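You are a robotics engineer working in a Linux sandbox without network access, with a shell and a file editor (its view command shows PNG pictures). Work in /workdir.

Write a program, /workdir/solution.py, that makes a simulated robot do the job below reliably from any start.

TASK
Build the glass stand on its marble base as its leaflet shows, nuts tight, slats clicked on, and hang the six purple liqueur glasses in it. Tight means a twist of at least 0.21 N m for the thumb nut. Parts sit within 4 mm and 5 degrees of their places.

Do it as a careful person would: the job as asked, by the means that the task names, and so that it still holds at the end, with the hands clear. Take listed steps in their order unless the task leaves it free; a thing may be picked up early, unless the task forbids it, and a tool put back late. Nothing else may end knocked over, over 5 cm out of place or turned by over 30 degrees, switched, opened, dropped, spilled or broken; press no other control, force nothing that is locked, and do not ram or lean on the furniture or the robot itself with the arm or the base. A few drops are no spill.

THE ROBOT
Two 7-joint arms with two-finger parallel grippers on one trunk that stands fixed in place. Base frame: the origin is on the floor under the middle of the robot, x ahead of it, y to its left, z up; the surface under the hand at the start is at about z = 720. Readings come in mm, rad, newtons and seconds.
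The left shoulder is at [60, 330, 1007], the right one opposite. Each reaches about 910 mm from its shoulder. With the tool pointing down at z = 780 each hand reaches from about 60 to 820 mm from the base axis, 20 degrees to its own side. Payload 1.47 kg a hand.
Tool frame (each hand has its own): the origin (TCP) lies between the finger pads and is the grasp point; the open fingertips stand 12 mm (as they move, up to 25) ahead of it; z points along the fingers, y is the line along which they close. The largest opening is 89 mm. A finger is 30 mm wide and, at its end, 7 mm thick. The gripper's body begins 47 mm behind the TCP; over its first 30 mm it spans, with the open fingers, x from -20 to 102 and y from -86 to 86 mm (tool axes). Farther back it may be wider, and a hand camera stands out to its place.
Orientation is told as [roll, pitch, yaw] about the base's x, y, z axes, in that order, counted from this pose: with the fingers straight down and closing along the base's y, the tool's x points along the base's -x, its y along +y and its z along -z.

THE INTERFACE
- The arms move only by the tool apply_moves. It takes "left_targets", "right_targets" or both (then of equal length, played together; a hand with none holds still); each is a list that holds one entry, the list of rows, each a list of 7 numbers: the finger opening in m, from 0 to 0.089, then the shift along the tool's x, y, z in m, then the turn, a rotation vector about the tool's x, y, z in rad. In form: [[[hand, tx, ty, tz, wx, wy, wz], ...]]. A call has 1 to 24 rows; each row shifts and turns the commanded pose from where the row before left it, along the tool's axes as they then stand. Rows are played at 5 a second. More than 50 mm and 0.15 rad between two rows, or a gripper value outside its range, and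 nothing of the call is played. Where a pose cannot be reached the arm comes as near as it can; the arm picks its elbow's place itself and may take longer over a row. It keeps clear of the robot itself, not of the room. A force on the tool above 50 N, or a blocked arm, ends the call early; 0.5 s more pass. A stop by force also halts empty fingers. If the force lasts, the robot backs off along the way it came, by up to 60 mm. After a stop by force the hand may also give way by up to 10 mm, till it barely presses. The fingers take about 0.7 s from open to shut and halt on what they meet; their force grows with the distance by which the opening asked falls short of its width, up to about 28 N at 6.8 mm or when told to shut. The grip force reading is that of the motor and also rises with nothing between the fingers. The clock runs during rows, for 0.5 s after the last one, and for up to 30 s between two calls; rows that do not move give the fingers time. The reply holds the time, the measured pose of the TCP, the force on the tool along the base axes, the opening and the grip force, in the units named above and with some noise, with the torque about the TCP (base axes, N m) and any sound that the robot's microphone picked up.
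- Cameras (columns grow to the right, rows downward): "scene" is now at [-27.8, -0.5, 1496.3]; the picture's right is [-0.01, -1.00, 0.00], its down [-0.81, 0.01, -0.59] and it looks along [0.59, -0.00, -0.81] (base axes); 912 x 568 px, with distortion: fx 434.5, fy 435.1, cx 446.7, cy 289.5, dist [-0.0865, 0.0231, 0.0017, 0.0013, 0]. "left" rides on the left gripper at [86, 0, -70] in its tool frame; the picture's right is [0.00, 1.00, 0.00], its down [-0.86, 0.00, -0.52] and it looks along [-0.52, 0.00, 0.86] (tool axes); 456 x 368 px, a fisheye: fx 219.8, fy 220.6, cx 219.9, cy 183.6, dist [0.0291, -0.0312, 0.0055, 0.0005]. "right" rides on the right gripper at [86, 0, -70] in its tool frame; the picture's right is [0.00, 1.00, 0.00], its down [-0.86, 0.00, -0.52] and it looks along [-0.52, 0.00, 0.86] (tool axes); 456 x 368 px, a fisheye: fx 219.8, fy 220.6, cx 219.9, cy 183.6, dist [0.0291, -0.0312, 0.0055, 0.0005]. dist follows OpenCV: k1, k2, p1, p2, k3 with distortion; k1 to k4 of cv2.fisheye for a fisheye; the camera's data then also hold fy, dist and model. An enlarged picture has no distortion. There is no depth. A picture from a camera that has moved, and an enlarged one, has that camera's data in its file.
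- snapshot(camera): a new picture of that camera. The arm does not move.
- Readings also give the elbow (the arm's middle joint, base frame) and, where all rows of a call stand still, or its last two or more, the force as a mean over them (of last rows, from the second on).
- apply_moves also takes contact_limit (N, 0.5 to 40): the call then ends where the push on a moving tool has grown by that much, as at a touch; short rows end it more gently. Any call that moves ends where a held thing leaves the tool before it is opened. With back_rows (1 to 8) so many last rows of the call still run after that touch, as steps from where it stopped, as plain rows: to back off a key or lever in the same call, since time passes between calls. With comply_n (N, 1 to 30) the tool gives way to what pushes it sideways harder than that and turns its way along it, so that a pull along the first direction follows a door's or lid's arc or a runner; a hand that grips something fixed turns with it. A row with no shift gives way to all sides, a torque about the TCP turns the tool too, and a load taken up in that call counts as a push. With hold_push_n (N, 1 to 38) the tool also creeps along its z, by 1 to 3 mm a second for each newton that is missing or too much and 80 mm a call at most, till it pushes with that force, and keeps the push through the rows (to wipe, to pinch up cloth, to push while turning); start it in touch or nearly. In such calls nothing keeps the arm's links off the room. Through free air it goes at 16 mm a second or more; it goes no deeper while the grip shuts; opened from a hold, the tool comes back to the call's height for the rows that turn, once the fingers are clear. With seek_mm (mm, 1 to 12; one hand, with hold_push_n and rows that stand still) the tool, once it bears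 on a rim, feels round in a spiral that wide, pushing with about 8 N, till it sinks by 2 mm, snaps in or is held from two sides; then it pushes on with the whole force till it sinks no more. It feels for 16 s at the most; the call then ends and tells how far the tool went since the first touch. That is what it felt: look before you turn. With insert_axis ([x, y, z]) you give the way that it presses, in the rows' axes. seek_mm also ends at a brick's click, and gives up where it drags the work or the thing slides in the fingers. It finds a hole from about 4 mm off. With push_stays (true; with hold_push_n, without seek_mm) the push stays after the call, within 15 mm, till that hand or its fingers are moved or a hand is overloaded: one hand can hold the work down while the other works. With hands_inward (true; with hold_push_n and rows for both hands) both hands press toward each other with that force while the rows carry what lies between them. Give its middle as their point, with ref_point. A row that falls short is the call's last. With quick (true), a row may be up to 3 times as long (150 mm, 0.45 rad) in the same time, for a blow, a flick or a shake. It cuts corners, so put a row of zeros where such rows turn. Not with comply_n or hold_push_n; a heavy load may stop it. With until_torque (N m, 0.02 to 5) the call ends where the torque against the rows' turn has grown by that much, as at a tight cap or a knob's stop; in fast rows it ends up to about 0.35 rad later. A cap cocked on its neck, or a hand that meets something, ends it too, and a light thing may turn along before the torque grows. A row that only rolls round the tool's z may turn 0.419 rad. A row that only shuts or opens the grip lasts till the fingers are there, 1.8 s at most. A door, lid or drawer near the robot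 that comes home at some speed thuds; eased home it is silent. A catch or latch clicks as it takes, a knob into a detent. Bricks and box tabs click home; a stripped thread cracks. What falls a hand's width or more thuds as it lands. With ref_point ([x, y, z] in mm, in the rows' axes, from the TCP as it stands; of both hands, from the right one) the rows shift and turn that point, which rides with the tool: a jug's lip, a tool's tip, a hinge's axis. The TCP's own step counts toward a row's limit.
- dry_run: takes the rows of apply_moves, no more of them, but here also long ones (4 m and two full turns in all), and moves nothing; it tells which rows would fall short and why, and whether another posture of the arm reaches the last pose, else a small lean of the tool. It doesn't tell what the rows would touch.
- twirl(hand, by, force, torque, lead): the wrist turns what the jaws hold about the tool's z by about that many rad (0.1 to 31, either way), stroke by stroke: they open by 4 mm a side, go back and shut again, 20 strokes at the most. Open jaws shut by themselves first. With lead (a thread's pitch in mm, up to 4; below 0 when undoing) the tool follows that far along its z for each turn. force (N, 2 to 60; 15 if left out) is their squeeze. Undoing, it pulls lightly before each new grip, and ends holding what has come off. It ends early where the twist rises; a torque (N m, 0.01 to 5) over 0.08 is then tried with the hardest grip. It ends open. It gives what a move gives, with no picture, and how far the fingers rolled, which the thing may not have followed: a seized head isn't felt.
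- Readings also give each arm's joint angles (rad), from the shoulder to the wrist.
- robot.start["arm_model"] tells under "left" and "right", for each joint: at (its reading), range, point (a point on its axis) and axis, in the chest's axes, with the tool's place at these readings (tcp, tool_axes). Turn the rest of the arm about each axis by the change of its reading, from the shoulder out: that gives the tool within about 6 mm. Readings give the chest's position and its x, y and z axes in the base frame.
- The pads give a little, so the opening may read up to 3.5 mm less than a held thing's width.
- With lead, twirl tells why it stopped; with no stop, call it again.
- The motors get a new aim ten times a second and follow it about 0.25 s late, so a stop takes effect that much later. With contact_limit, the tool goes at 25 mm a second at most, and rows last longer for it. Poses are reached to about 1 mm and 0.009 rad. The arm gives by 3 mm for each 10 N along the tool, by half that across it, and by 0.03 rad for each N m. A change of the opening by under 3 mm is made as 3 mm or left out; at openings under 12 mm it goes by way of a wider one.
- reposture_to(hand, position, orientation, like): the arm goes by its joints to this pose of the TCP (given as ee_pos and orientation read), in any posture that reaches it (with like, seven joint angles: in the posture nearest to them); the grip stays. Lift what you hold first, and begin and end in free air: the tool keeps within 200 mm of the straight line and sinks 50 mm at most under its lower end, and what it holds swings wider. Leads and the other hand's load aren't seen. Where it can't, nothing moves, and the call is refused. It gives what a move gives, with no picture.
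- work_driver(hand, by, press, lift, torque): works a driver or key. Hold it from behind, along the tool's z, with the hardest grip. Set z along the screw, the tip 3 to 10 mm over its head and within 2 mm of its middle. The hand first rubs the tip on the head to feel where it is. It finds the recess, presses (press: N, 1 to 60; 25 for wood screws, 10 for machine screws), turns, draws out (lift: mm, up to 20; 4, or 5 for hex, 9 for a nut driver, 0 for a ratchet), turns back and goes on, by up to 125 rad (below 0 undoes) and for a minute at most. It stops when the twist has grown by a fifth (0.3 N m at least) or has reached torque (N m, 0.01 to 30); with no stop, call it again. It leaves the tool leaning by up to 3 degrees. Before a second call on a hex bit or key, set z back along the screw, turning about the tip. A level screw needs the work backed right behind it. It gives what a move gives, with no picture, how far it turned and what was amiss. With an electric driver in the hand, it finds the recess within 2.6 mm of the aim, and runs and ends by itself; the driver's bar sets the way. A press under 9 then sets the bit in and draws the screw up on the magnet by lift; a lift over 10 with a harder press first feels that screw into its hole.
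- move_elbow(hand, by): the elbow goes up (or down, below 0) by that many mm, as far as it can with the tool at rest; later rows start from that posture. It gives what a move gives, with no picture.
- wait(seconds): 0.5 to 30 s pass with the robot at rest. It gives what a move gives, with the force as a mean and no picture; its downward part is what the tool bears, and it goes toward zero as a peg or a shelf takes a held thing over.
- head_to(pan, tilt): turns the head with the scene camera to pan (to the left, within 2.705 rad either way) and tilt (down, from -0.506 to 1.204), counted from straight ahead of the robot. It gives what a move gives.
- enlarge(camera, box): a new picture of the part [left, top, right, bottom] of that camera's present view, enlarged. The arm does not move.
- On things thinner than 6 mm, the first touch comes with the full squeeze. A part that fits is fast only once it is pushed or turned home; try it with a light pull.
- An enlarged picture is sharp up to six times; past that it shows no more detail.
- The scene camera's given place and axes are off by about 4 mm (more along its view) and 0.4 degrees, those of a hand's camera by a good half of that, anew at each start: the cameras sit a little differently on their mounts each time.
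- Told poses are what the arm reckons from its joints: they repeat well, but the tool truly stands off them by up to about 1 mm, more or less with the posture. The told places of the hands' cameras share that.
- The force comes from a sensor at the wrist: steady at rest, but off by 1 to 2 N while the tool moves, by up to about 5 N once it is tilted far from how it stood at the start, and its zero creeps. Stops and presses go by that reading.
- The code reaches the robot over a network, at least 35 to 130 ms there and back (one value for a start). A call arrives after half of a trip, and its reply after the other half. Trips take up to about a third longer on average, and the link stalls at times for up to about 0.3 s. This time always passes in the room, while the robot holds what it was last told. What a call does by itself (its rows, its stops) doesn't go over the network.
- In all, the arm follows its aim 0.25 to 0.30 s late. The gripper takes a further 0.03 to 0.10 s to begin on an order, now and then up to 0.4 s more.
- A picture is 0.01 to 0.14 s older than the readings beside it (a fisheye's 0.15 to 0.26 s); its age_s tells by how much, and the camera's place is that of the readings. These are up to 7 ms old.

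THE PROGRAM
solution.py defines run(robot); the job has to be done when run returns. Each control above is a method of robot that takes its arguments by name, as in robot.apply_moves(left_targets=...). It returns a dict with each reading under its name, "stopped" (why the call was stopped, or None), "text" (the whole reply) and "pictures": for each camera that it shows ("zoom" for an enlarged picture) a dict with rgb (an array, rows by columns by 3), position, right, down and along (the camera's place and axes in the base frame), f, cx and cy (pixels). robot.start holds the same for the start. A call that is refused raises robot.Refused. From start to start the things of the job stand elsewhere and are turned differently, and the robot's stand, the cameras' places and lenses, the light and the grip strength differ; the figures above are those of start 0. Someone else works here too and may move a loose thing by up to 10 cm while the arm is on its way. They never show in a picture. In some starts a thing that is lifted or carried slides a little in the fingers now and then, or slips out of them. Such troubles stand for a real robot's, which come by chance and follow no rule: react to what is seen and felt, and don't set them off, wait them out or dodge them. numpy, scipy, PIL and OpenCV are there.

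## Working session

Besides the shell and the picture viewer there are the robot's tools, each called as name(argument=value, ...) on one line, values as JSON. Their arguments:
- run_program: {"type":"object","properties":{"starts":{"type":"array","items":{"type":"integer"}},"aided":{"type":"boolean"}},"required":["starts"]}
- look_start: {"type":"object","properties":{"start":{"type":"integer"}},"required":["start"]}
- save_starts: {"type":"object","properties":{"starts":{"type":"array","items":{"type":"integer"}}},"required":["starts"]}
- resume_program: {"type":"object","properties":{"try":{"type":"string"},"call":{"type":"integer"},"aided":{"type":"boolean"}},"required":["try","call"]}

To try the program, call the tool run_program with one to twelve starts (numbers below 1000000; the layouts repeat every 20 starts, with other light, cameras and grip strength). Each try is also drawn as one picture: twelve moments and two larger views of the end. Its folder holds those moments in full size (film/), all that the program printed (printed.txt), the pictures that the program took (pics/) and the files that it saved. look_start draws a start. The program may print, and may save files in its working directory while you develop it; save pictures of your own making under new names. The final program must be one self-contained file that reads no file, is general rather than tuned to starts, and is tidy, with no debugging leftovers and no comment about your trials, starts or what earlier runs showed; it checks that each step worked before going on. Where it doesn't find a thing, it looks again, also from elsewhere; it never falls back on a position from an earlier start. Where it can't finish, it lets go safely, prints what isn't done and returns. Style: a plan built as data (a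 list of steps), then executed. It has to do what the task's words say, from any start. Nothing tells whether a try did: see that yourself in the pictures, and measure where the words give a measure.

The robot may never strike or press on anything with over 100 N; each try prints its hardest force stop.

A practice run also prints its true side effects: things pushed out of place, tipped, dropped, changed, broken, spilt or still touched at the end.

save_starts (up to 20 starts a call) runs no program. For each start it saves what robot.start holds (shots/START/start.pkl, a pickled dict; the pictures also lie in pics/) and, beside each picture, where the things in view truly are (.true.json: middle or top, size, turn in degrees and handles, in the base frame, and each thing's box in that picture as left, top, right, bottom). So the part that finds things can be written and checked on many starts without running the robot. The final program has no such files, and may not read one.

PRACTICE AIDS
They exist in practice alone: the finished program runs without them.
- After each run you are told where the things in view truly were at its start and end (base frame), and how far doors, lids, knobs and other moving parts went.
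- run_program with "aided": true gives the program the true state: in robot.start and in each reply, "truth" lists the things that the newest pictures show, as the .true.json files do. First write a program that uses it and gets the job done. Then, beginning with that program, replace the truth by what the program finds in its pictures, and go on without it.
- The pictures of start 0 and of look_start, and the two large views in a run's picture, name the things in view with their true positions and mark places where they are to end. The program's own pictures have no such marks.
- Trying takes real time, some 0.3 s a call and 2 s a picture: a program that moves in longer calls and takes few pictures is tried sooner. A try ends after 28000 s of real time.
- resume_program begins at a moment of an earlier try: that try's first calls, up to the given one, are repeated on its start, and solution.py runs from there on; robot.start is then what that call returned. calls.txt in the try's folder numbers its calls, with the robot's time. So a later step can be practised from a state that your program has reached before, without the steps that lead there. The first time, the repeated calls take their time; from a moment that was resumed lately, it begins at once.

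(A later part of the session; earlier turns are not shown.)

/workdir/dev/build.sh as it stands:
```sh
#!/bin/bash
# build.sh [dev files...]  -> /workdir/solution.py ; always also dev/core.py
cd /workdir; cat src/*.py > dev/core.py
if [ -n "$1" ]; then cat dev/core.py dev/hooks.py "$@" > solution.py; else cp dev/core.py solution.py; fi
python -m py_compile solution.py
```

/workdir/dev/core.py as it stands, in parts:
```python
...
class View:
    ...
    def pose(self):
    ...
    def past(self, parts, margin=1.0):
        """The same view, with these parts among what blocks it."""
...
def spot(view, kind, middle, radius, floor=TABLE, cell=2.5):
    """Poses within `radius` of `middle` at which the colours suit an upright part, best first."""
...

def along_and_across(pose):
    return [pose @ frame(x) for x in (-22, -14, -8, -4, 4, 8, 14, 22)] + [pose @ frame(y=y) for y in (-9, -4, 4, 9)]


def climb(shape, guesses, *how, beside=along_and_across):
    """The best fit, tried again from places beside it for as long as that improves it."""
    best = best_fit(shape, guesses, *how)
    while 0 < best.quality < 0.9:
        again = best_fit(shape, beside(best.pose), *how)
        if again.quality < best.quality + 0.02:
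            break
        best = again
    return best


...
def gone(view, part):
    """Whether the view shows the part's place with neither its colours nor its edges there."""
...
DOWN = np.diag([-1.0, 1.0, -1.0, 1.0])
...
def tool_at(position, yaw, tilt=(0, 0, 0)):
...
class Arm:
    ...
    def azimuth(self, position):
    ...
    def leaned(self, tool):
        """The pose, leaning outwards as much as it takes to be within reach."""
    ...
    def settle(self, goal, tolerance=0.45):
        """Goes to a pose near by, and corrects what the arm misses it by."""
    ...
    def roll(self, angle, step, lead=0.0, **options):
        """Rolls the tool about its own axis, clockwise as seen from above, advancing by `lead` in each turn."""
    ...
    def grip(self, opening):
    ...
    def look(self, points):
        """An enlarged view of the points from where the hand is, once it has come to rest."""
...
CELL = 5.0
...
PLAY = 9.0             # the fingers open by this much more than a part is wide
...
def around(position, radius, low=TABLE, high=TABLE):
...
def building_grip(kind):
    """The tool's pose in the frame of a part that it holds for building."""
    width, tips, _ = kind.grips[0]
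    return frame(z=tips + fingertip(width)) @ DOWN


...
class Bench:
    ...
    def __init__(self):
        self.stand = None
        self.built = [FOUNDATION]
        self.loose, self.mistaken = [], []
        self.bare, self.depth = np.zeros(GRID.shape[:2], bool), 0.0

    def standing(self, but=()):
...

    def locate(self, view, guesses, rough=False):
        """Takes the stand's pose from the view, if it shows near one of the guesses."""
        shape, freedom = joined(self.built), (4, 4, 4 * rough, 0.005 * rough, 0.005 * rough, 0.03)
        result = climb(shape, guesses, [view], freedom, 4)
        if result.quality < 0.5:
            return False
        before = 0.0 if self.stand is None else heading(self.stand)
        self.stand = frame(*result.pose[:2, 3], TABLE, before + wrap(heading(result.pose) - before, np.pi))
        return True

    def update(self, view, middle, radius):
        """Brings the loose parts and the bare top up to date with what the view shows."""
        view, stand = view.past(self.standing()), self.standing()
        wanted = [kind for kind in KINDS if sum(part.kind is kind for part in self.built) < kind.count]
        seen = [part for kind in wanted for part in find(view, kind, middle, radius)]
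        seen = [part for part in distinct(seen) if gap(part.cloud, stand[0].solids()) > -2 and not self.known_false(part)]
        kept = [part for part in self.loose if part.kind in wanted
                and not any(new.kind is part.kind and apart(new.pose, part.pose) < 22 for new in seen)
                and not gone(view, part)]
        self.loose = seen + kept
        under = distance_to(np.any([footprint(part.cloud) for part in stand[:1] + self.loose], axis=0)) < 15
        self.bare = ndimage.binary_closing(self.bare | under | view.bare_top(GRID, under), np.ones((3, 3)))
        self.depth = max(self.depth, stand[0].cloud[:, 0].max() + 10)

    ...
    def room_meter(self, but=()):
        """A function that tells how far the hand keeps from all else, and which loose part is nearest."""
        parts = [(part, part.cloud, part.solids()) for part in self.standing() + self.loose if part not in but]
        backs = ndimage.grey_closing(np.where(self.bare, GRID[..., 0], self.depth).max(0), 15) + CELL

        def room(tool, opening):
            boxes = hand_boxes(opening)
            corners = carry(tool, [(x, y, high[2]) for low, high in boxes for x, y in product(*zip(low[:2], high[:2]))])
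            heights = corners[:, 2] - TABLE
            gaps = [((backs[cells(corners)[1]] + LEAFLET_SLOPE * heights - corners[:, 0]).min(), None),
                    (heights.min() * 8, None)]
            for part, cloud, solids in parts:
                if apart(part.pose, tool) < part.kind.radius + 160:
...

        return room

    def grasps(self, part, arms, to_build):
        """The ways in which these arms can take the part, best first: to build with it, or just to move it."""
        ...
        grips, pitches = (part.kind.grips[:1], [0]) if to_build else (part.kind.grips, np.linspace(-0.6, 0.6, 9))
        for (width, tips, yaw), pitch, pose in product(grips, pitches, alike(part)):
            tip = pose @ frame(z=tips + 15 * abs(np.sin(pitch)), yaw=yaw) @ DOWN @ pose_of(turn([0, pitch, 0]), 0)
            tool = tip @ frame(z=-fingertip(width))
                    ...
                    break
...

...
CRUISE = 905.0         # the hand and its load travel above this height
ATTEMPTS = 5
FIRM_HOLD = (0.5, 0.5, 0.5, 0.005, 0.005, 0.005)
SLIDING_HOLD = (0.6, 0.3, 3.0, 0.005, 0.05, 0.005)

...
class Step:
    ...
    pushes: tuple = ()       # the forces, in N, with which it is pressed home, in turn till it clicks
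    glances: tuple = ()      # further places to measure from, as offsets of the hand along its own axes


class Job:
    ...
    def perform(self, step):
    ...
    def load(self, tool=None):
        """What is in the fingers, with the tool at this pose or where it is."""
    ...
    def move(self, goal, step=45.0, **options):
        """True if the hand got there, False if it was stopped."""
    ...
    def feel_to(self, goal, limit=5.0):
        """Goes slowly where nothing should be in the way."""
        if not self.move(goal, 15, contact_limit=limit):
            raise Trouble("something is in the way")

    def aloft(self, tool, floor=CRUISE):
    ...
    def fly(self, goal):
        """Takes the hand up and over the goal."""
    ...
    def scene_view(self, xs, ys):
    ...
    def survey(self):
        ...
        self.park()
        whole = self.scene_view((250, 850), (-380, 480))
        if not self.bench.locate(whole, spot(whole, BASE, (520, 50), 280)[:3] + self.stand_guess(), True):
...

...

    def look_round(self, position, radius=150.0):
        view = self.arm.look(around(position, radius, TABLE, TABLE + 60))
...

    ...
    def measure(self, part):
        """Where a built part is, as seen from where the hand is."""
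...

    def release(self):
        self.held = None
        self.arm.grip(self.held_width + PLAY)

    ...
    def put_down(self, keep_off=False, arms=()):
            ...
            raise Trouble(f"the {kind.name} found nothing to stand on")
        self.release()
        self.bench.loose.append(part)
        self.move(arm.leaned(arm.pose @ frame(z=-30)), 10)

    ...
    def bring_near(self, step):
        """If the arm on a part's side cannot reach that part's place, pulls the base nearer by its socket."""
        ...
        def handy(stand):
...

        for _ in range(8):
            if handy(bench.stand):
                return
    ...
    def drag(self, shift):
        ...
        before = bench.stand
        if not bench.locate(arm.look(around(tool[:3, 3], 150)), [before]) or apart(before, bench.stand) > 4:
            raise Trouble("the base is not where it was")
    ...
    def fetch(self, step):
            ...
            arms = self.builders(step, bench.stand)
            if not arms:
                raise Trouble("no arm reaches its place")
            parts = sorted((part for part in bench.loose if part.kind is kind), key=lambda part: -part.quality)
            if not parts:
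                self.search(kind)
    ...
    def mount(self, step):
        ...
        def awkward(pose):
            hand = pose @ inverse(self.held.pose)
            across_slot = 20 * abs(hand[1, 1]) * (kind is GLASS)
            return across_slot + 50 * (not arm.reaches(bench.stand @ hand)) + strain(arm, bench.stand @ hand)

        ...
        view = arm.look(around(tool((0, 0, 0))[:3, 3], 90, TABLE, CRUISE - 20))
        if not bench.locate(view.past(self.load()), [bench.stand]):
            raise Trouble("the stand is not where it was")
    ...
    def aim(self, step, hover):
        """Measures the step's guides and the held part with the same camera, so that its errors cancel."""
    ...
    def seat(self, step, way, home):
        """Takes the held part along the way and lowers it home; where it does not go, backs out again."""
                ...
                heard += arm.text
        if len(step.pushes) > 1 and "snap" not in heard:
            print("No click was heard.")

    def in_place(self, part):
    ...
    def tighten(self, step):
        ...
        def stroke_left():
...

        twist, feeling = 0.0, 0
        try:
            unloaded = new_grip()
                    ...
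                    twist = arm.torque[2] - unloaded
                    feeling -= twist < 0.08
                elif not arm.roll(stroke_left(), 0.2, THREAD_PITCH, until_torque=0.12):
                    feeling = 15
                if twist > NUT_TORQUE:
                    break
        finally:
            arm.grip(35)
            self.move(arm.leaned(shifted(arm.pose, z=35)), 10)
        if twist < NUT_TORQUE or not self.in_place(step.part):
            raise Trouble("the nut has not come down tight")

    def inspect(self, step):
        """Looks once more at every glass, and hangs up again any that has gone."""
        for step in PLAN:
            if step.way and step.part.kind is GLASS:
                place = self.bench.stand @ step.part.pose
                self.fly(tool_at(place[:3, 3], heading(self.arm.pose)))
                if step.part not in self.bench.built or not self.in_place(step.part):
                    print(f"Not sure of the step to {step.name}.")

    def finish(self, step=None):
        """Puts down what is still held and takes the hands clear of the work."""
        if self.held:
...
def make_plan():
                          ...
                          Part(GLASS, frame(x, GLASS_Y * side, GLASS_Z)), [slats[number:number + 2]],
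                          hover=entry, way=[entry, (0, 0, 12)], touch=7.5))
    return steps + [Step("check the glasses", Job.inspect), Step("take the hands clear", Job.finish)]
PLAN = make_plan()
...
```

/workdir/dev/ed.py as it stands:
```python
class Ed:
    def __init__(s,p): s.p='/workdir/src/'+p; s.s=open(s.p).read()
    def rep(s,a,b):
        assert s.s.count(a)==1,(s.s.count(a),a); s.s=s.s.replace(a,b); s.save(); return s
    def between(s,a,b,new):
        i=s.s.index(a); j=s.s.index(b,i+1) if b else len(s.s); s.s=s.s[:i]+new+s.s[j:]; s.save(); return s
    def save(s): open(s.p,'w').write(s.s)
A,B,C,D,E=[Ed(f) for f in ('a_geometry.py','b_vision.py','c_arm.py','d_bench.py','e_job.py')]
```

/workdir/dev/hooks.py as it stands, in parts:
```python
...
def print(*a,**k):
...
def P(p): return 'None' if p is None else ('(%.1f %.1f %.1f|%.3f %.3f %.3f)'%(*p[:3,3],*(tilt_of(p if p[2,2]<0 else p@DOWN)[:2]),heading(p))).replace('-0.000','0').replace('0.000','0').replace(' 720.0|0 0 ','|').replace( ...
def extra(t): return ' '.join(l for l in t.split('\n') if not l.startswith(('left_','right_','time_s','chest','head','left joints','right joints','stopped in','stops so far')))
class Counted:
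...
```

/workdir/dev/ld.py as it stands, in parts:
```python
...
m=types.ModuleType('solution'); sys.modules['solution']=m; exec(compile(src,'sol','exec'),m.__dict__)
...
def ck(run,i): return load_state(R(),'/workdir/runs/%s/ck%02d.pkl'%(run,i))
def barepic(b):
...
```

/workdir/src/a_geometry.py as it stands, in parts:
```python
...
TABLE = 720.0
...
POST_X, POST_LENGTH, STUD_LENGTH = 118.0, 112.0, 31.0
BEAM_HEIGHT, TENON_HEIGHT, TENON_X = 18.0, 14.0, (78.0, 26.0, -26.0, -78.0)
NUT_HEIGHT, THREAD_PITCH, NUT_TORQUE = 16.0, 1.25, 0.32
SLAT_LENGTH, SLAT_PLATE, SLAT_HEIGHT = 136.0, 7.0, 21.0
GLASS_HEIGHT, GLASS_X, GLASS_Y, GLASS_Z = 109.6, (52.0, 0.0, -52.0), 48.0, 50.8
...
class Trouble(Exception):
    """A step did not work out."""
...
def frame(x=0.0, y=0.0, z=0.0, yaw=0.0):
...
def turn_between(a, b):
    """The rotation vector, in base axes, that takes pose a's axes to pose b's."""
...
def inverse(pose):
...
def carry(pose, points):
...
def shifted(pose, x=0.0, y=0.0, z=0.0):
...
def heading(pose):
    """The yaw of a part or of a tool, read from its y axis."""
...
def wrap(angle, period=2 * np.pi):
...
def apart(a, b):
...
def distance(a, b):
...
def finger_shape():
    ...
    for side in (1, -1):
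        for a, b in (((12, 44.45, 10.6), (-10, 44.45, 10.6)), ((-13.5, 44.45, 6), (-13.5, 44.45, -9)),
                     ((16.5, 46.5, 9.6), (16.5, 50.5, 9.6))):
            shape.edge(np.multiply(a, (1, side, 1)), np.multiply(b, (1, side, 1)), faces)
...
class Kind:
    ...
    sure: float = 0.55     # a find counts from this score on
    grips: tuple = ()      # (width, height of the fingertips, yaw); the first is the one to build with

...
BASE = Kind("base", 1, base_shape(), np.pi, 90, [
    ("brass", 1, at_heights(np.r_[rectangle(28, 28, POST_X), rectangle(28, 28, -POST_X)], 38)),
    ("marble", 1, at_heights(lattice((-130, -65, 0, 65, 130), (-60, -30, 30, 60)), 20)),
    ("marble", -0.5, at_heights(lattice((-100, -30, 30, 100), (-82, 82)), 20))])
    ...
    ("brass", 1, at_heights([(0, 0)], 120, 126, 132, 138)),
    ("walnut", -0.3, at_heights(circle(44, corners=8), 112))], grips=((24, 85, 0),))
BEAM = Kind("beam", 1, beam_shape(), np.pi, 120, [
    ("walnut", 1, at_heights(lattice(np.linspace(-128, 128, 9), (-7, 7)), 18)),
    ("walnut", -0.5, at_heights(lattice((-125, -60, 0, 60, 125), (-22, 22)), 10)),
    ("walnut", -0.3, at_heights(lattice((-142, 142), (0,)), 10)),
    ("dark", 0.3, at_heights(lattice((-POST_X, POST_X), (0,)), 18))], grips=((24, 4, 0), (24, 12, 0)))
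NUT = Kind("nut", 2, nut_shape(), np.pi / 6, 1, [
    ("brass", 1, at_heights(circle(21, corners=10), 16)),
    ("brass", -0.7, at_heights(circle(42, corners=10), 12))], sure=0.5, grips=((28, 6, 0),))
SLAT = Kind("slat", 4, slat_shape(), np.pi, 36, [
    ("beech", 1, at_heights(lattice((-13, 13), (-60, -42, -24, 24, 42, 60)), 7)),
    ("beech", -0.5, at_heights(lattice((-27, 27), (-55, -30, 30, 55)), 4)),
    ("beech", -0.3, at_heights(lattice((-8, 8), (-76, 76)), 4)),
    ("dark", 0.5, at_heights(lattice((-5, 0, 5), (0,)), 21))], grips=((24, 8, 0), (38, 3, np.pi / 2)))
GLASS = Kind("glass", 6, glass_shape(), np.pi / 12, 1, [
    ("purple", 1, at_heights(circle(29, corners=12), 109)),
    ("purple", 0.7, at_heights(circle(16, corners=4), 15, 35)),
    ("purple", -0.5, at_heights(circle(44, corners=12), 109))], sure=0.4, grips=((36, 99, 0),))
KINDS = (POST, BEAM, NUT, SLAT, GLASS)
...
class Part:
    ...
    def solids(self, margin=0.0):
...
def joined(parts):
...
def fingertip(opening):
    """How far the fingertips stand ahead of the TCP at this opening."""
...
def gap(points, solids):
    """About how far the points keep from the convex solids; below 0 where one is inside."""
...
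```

View /workdir/view/m.png

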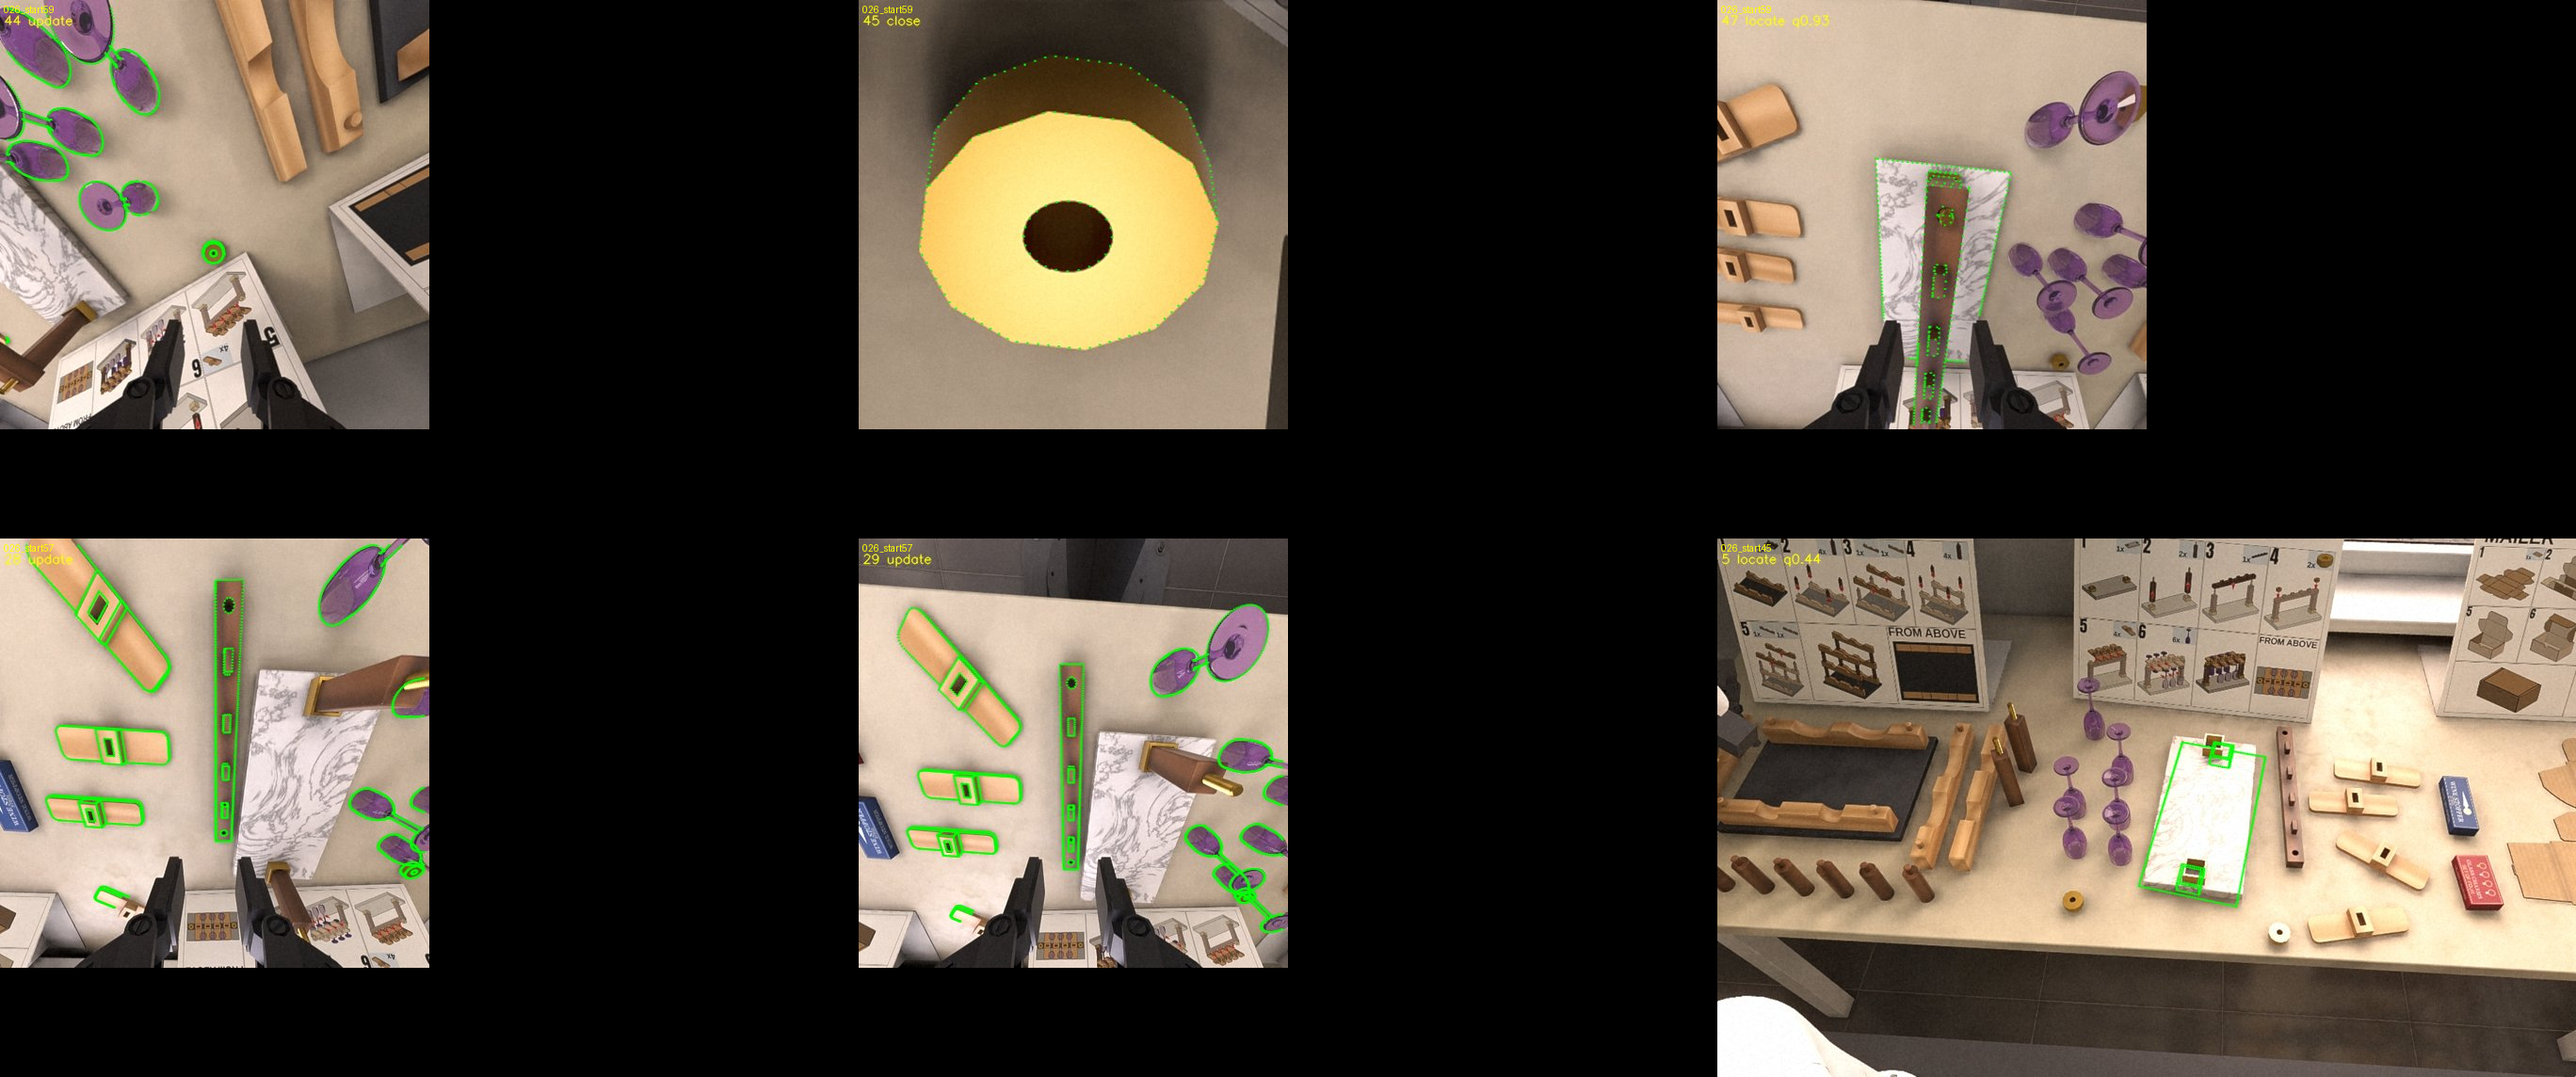

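```bash
cd /workdir/dev && cat > t15.py <<'E'
from ld import *
j=ck('026_start57',5); b=j.bench
beam=[p for p in b.loose if p.kind is BEAM][0]; beam.pose=frame(433.2,-51,720,.047)
for tb in (True,False):
    for g in b.grasps(beam,j.arms,tb)[:5]: print(tb,g.arm.name,P(g.tool),g.room,g.play,g.nearest and g.nearest.kind.name,g.cost)
print(gap(beam.cloud,b.standing()[0].solids()))
j=ck('026_start59',7); b=j.bench
Image.fromarray(barepic(b)).save('/workdir/view/m.png')
E
python t15.py; grep -B3 -A3 REFUSED ../runs/026_start59/log.txt | cut -c1-150 | head -12; grep -A1 "^STEP 1[4-9]" ../runs/026_start59/log.txt
```

```text
True right (433.2 -51.0 748.8|0 0 .047) -1.2922287541411457 9.0 None 64.35182178430274
True left (433.2 -51.0 748.8|0 0 .047) -1.2922287541411457 9.0 None 64.53629030352005
True right (433.2 -51.0 748.8|0 0 -3.095) -1.2922287541411457 9.0 None 65.03463359300716
True left (433.2 -51.0 748.8|0 0 -3.095) -1.2922287541411457 9.0 None 65.3216884669175
True right (433.2 -51.0 748.8|0 0 .047) 0.7048192588804305 5.0 None 65.55182178430275
False right (433.2 -51.0 756.8|0 0 .047) 2.449999999999932 9.0 None 64.3513364209693
False right (433.2 -51.0 748.8|0 0 .047) -1.2922287541411457 9.0 None 64.35182178430274
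False left (433.2 -51.0 756.8|0 0 .047) 2.449999999999932 9.0 None 64.5358765962812
False left (433.2 -51.0 748.8|0 0 .047) -1.2922287541411457 9.0 None 64.53629030352005
False right (429.5 -51.2 758.8|0.007 -0.150 .047) 2.3326577644315876 9.0 None 64.84262110051569
9.773108980734179
   close (277.3 183.4|0) -> (277.3 183.3|0) q0.84 d100
   hold  (0.4 -0.5 123.7|0.002 .005 0.265) -> (0.5 -0.6 123.6|0.005 .007 0.265) q0.82 d101
   grasped True w 35.7
      #587 REFUSED reposture_to it found no way there; nothing moved [0.6531613425000216, 0.0, 0.0, 1.36, 0.0, 1.723, -0.548] [472.6, 14.2, 1118.7]
The arm keeps its posture.
   hold  (0.5 -0.6 123.6|0.005 .007 0.265) -> (0.1 -0.5 123.5|0.006 .006 0.265) q0.75 d102
   locate True (455.7 83.9|-.020) -> (456.0 83.1|-.019) q0.82 d[103]
--
   close (413.1 196.2|0) -> (413.1 196.0|0) q0.76 d108
   hold  (0.2 0.6 123.1|0 0 1.567) -> (-0.1 0.3 122.3|-.002 0 1.567) q0.73 d109
   grasped True w 35.3
      #629 REFUSED reposture_to it found no way there; nothing moved [0.7115295369408079, 0.0, 0.0, 1.389, 0.0, 1.667, -0.541] [453.2, -9.1, 1117.7]
STEP 14 hang glass 1 on the right  call 569 t 912 real 1129
   joints right [ 0.96  0.2  -0.05  1.87  0.01  1.07 -2.21]
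--
STEP 15 hang glass 2 on the right  call 606 t 965 real 1190
   joints left [ 2.66 -0.75 -1.73  1.73 -0.76  1.36 -0.5 ]
--
STEP 16 hang glass 3 on the right  call 648 t 1018 real 1249
   joints left [ 2.51 -0.57 -1.65  1.94 -0.61  1.22 -0.51]
--
STEP 17 hang glass 1 on the left  call 691 t 1073 real 1313
   joints left [ 2.17 -0.18 -1.4   2.13 -0.2   1.06 -0.72]
--
STEP 18 hang glass 2 on the left  call 737 t 1133 real 1379
   joints left [ 2.34 -0.4  -1.78  1.95 -0.42  1.16 -0.86]
--
STEP 19 hang glass 3 on the left  call 780 t 1190 real 1440
   joints left [ 0.46 -0.07  0.    2.17 -0.    1.02 -1.12]
```

View /workdir/view/m.png

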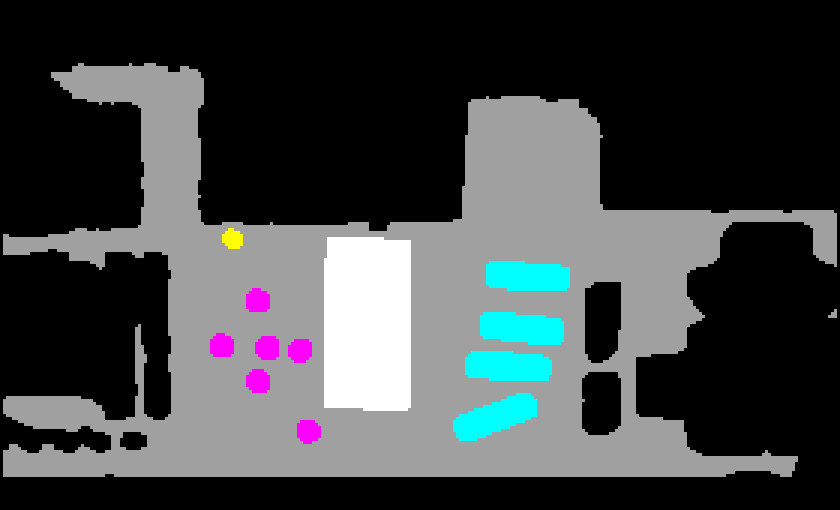

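```bash
cd /workdir && cat > dev/e7.py <<'E'
def run(robot):
    robot=Counted(robot)
    def show(t,r,h): print('X',t,np.array(r[h+'_joint angles']),r[h+'_elbow'],r[h+'_ee_pos'],r['time_s'],extra(r['text'])[:200]); return r
    r=robot.start
    h='left' if abs(r['left_joint angles'][2])>1.2 and abs(r['left_ee_pos'][1]+60)<10 else 'right'
    show('start',r,h)
    def rep(r,f):
        j=r[h+'_joint angles']; tot=j[0]+j[2]
        like=[j[0]+f*(0.57-j[0]),j[1]*(1-f),j[2]*(1-f),j[3],j[4]*(1-f),j[5],j[6]]
        try: return show('rep%.1f'%f,robot.reposture_to(hand=h,position=r[h+'_ee_pos'],orientation=r[h+'_orientation'],like=like),h)
        except robot.Refused as e: print('X refused',f,e); return r
    r=rep(r,.5)
    r=show('elbow',robot.move_elbow(hand=h,by=100),h)
    r=rep(r,.5); r=rep(r,1)
    r=show('stay',robot.apply_moves(**{h+'_targets':[[[0.019,0,0,0,0,0,0]]*20]}),h)
E
dev/build.sh dev/e7.py; grep -B8 "#121 REFUSED" runs/026_start47/log.txt | cut -c1-150
```

```text
   measure (362.0 -59.8 740.0|0 0 -.006) -> (361.4 -59.5 740.3|-.003 .005 -.008) q0.80 d[25]
STEP 5 lay the beam on the studs  call 96 t 139 real 213
   joints left [ 0.29  0.2   0.65  2.08 -0.17  0.9  -2.11]
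   update d26 b(424,-192)96* g(583,121)89 g(491,142)77 g(408,127)69 g(600,57)99 g(478,49)93 g(397,53)90 n(301,-129)83* n(303,68)86 s(354,-317)97* s(51
   grasp right beam (424.0 -192.4|3.111) tool (424.0 -192.4 748.8|0 0 -.031) room 25.3 play 9 wrist 0.39
   close (424.0 -192.4|3.111) -> (424.6 -191.3|3.111) q0.95 d27
   hold  (0.2 -0.5 28.5|0.002 -.002 3.142) -> (0.3 0.2 28.6|0.002 -.002 3.141) q0.93 d28
   grasped True w 24.0
      #121 REFUSED reposture_to it found no way there; nothing moved [0.5710181295823699, 0.0, 0.0, 1.794, 0.0, 1.297, -2.386] [479.3, -60.7, 1022.8]
```

resume_program(try="026_start47", call=120)

```text
start 47: the program ran to its end; ended at 181 s after 5 calls; force stops 0; side effects: stems beam is still touched; picture: runs/027_start47/film.png
truly, at the start (base frame, mm): 
truly, at the end (base frame, mm): 
X start [ 2.49 -0.24 -1.8   1.79 -0.24  1.3  -2.39] [155.0, -338.0, 1288.8] [479.2, -60.7, 1023.0] 175.3 
X refused 0.5 it found no way there; nothing moved
X elbow [ 2.71 -0.13 -2.08  1.8  -0.12  1.28 -2.48] [137.0, -314.8, 1294.0] [479.5, -60.8, 1023.3] 176.5 right hand out of reach, approached as far as the arm can: row 1
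X refused 0.5 it found no way there; nothing moved
X refused 1 it found no way there; nothing moved
X stay [ 2.71 -0.13 -2.08  1.8  -0.12  1.28 -2.48] [137.0, -314.8, 1294.0] [479.5, -60.8, 1023.1] 181.2
```

```bash
cd /workdir/dev && python - <<'E'
from ed import *
A.rep('''(((12, 44.45, 10.6), (-10, 44.45, 10.6)), ((-13.5, 44.45, 6), (-13.5, 44.45, -9)),
                     ((16.5, 46.5, 9.6), (16.5, 50.5, 9.6)))''','''(((12, 44.45, 10.3), (-10, 44.45, 10.3)), ((-13.5, 44.45, 6), (-13.5, 44.45, -9)),
                     ((16.5, 46.5, 9.3), (16.5, 50.5, 9.3)))''')
A.rep('NUT_HEIGHT, THREAD_PITCH, NUT_TORQUE = 16.0, 1.25, 0.32','NUT_HEIGHT, THREAD_PITCH = 16.0, 1.25')
A.rep("grips: tuple = ()      # (width, height of the fingertips, yaw); the first is the one to build with",
      "grips: tuple = ()      # (width, pose of the point between the fingertips); the first is the one to build with")
A.rep('grips=((24, 85, 0),)','grips=((24, frame(z=85)),)')
A.rep(''' 18))], grips=((24, 4, 0), (24, 12, 0)))''',''' 18))],
    grips=((24, frame(z=4)), (24, frame(z=12.8)), (7.4, frame(TENON_X[1], 0, 23.5))))''')
A.rep('grips=((28, 6, 0),)','grips=((28, frame(z=6)),)')
A.rep(''' 21))], grips=((24, 8, 0), (38, 3, np.pi / 2)))''',''' 21))],
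    grips=((24, frame(z=8)), (38, frame(z=3, yaw=np.pi / 2))))''')
A.rep('grips=((36, 99, 0),)','grips=((36, frame(z=99)),)')
B.between('def along_and_across','def climb(','''def along_and_across(pose):
    hops = [frame(x) for x in (-22, -14, -8, -4, 4, 8, 14, 22)] + [frame(y=y) for y in (-9, -4, 4, 9)]
    return [pose @ hop for hop in hops + [frame(yaw=-0.06), frame(yaw=0.06)]]


''')
D.rep('''    width, tips, _ = kind.grips[0]
    return frame(z=tips + fingertip(width)) @ DOWN''','''    width, tips = kind.grips[0]
    return tips @ frame(z=fingertip(width)) @ DOWN''')
D.rep('''for (width, tips, yaw), pitch, pose in''','''for (width, tips), pitch, pose in''')
D.rep('''pose @ frame(z=tips + 15 * abs(np.sin(pitch)), yaw=yaw) @ DOWN''','''pose @ tips @ frame(z=15 * abs(np.sin(pitch))) @ DOWN''')
D.rep('''        self.loose, self.mistaken = [], []
''','''        self.loose, self.mistaken = [], []
        self.bumps = []        # tool poses on the way to which the hand touched something
''')
D.rep('''15) + CELL

        def room(tool, opening):
''','''15) + CELL
        backs = ndimage.minimum_filter(backs, 13)

        def room(tool, opening):
            if any(distance(tool, bump) < 15 and np.linalg.norm(turn_between(tool, bump)) < 0.3 for bump in self.bumps):
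                return 0.0, None
''')
E.rep('''        if not self.move(goal, 15, contact_limit=limit):
''','''        if not self.move(goal, 15, contact_limit=limit):
            self.bench.bumps.append(goal)
''')
E.rep('''    glances: tuple = ()      # further places to measure from, as offsets of the hand along its own axes
''','''    glances: tuple = ()      # further places to measure from, as offsets of the hand along its own axes
    play: float = PLAY       # how far the fingers open to let go
''')
E.rep('''    def release(self):
        self.held = None
        self.arm.grip(self.held_width + PLAY)''','''    def release(self, play=PLAY):
        self.held = None
        self.arm.grip(self.held_width + play)''')
E.rep('''        self.release()
        bench.built''','''        self.release(step.play)
        bench.built''')
E.rep('across_slot = 20 * abs(hand[1, 1]) * (kind is GLASS)\n            return across_slot','askew = 20 * abs(hand[0, 1]) * (kind is GLASS)\n            return askew')
E.rep('touch=7.5))','touch=7.5, play=4.5))')
E.rep('''        if len(step.pushes) > 1 and "snap" not in heard:
            print("No click was heard.")
''','''        if step.part.kind is SLAT and "snap" not in heard and self.move(way[-1], 2, contact_limit=3):
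            raise Trouble("it has not clicked on")
''')
E.rep('ATTEMPTS = 5\n','ATTEMPTS = 5\nTWIST_AIM, TWIST_LEAST = 0.32, 0.26      # N m on a nut; the lesser will do where the fingers slip round it\n')
E.rep('''        twist, feeling = 0.0, 0
''','''        most, feeling = 0.0, 0
''')
E.rep('''                    feeling -= twist < 0.08
                elif not arm.roll(stroke_left(), 0.2, THREAD_PITCH, until_torque=0.12):
                    feeling = 15
                if twist > NUT_TORQUE:
                    break
''','''                    most, feeling = max(most, twist), feeling - (twist < 0.08)
                    if most > TWIST_AIM or most > max(TWIST_LEAST, twist + 0.1):
                        break
                elif not arm.roll(stroke_left(), 0.2, THREAD_PITCH, until_torque=0.12):
                    feeling = 15
''')
E.rep('if twist < NUT_TORQUE or','if most < TWIST_LEAST or')
E.between('''        whole = self.scene_view((250, 850), (-380, 480))''','''    def look_round(''','''        bench, whole = self.bench, self.scene_view((250, 850), (-380, 480))
        seen = bench.locate(whole, spot(whole, BASE, (520, 50), 280)[:3], True)
        rough = frame(500, 30, TABLE) if bench.stand is None else bench.stand
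        views = [whole] + [self.scene_view(rough[0, 3] + np.array((-260, 300)), rough[1, 3] + np.array(ys))
                           for ys in ((-440, 0), (0, 400))]
        above = carry(rough, (-POST_X / 2, 0, 220 if seen else 330))
        self.fly(tool_at(above, self.arm.azimuth(above) + 0.7 * self.arm.side))
        view = self.arm.look(around(rough[:3, 3], 190 if seen else 320)).past(self.load())
        if not bench.locate(view, spot(view, BASE, rough[:3, 3], 60 if seen else 200)[:3], True):
            raise Trouble("the marble base is not to be seen")
        if seen:
            self.scene.correction = inverse(whole.told) @ bench.stand @ inverse(rough) @ whole.pose
        for view in views:
            bench.update(view, bench.stand[:3, 3], 440)

''')
D.between('    def locate(','    def update(','''    def locate(self, view, guesses=(), rough=False):
        """Takes the stand's pose from the view, if it shows near one of the guesses or where it was."""
        shape, freedom = joined(self.built), (4, 4, 4 * rough, 0.005 * rough, 0.005 * rough, 0.03)
        result = climb(shape, [*guesses] + [self.stand] * (self.stand is not None), [view], freedom, 4)
        if result.quality < 0.5:
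            return False
        before = 0.0 if self.stand is None else heading(self.stand)
        self.stand = frame(*result.pose[:2, 3], TABLE, before + wrap(heading(result.pose) - before, np.pi))
        return True

''')
E.rep('150)), [before]) or','150))) or')
E.rep('bench.locate(view.past(self.load()), [bench.stand])','bench.locate(view.past(self.load()))')
E.rep('''            if not arms:
                raise Trouble("no arm reaches its place")
''','''            if not arms:
                self.bring_near(step)
                continue
''')
E.rep('''        for _ in range(8):
            if handy(bench.stand):''','''        for _ in range(8 if len(bench.built) < 3 else 0):
            if handy(bench.stand):''')
E.between('    def inspect(','    def finish(','''    def inspect(self, step):
        """Looks once more at every glass, and hangs up again any that has gone."""
        for step in PLAN:
            if step.way and step.part.kind is GLASS:
                self.fly(tool_at((self.bench.stand @ step.part.pose)[:3, 3], heading(self.arm.pose)))
                if step.part in self.bench.built and not self.in_place(step.part):
                    self.bench.built.remove(step.part)
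                if step.part not in self.bench.built:
                    self.perform(step)

''')
E
./build.sh dev/none.py; python - <<'E'
from ld import *
j=ck('026_start57',5); b=j.bench; b.bumps=[]
beam=[p for p in b.loose if p.kind is BEAM][0]
for y in (-51,-42):
  beam.pose=frame(433.2,y,720,.047)
  for g in b.grasps(beam,j.arms,False)[:2]: print(g.arm.name,P(g.tool),g.width,g.room,g.play,g.nearest and g.nearest.kind.name,g.cost)
j=ck('026_start59',7); b=j.bench; b.bumps=[]
nut=[p for p in b.loose if p.kind is NUT][0]
for tb in (True,False):
  for g in b.grasps(nut,j.arms,tb)[:2]: print(g.arm.name,P(g.tool),g.width,g.room,g.play,g.nearest and g.nearest.kind.name,g.cost)
E
grep -A40 "^STEP 8" ../runs/026_start59/log.txt | grep "grasp \|ASIDE"
```

```text
right (459.2 -49.8 768.1|0 0 .047) 7.4 11.574548930016949 9.0 None 2.28790282438155
right (407.2 -52.2 768.1|0 0 -3.095) 7.4 13.191666666666606 9.0 None 2.423697594489044
right (407.2 -43.2 768.1|0 0 -3.095) 7.4 5.399022512778835 9.0 None 4.394675996156611
right (459.2 -40.8 768.1|0 0 .047) 7.4 3.191666666666606 9.0 None 4.397301512820022
left (598.0 309.2 750.6|0 0 0.776) 28 5.587307273921624 9.0 None 3.8988677979429305
left (598.0 309.2 750.6|0 0 0.776) 28 6.723079557977144 5.0 None 4.814924726929051
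left (590.5 316.8 754.7|-0.321 -0.315 2.347) 28 14.226869929108943 9.0 None 3.684166773194219
left (592.9 314.4 753.9|-0.214 -0.210 2.347) 28 11.52338477240005 9.0 None 3.8293660502433697
   grasp left nut (598.1 309.4|-.031) tool (598.1 309.4 750.6|0 0 -0.555) room 9.0 play 9 wrist 5.77
   grasp right slat (299.5 -130.0|0.342) tool (299.5 -130.0 752.8|0 0 0.342) room 35.3 play 9 wrist 0.35
```

```bash
cd /workdir/dev && python - <<'E'
from ed import *
E.between('''        self.release(step.play)
        bench.built''','''    def aim(''','''        bench.built.append(step.part)
        for _ in range(2):
            self.release(step.play)
            self.move(arm.leaned(shifted(let_go := arm.pose, z=45)), 10)
            if kind is not GLASS:
                break
            seen, place = self.measure(step.part), bench.stand @ turned
            if seen.quality < kind.sure or not 2.2 < apart(seen.pose, place) < 15:
                break
            self.take_back(kind, let_go, place, seen.pose[:2, 3] - place[:2, 3])
            self.seat(step, [tool((0, 0, 5))], tool((0, 0, 0)))
        if kind is not NUT and not self.in_place(step.part):
            bench.built.remove(step.part)
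            raise Trouble(f"the {kind.name} is not in its place")

''')
E
python - <<'E'
from ed import *
E.between('''        bench.built.append(step.part)
        for _ in range(2):''','''    def aim(''','''        bench.built.append(step.part)
        self.let_go(step)
        if kind is GLASS:
            self.centre_glass(step)
        if kind is not NUT and not self.in_place(step.part):
            bench.built.remove(step.part)
            raise Trouble(f"the {kind.name} is not in its place")

    def let_go(self, step):
        self.release(step.play)
        self.move(self.arm.leaned(shifted(self.arm.pose, z=45)), 10)

    def centre_glass(self, step):
        """If the glass has settled beside its place, takes it by the foot again and slides it there."""
        seen, place = self.measure(step.part), self.bench.stand @ step.part.pose
        miss = seen.pose[:2, 3] - place[:2, 3]
        if seen.quality > GLASS.sure and 2.2 < np.linalg.norm(miss) < 12:
            foot = carry(seen.pose, (0, 0, GLASS_HEIGHT + fingertip(36)))
            tool = tool_at(foot, heading(self.arm.pose))
            self.arm.settle(shifted(tool, z=8))
            self.move(shifted(tool, z=-7), 1, contact_limit=2)
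            self.arm.grip(self.held_width - PLAY)
            self.move(shifted(self.arm.pose, *-miss, 2), 2, contact_limit=4)
            self.let_go(step)

''')
E
./build.sh dev/none.py
```

```text
(no output)
```

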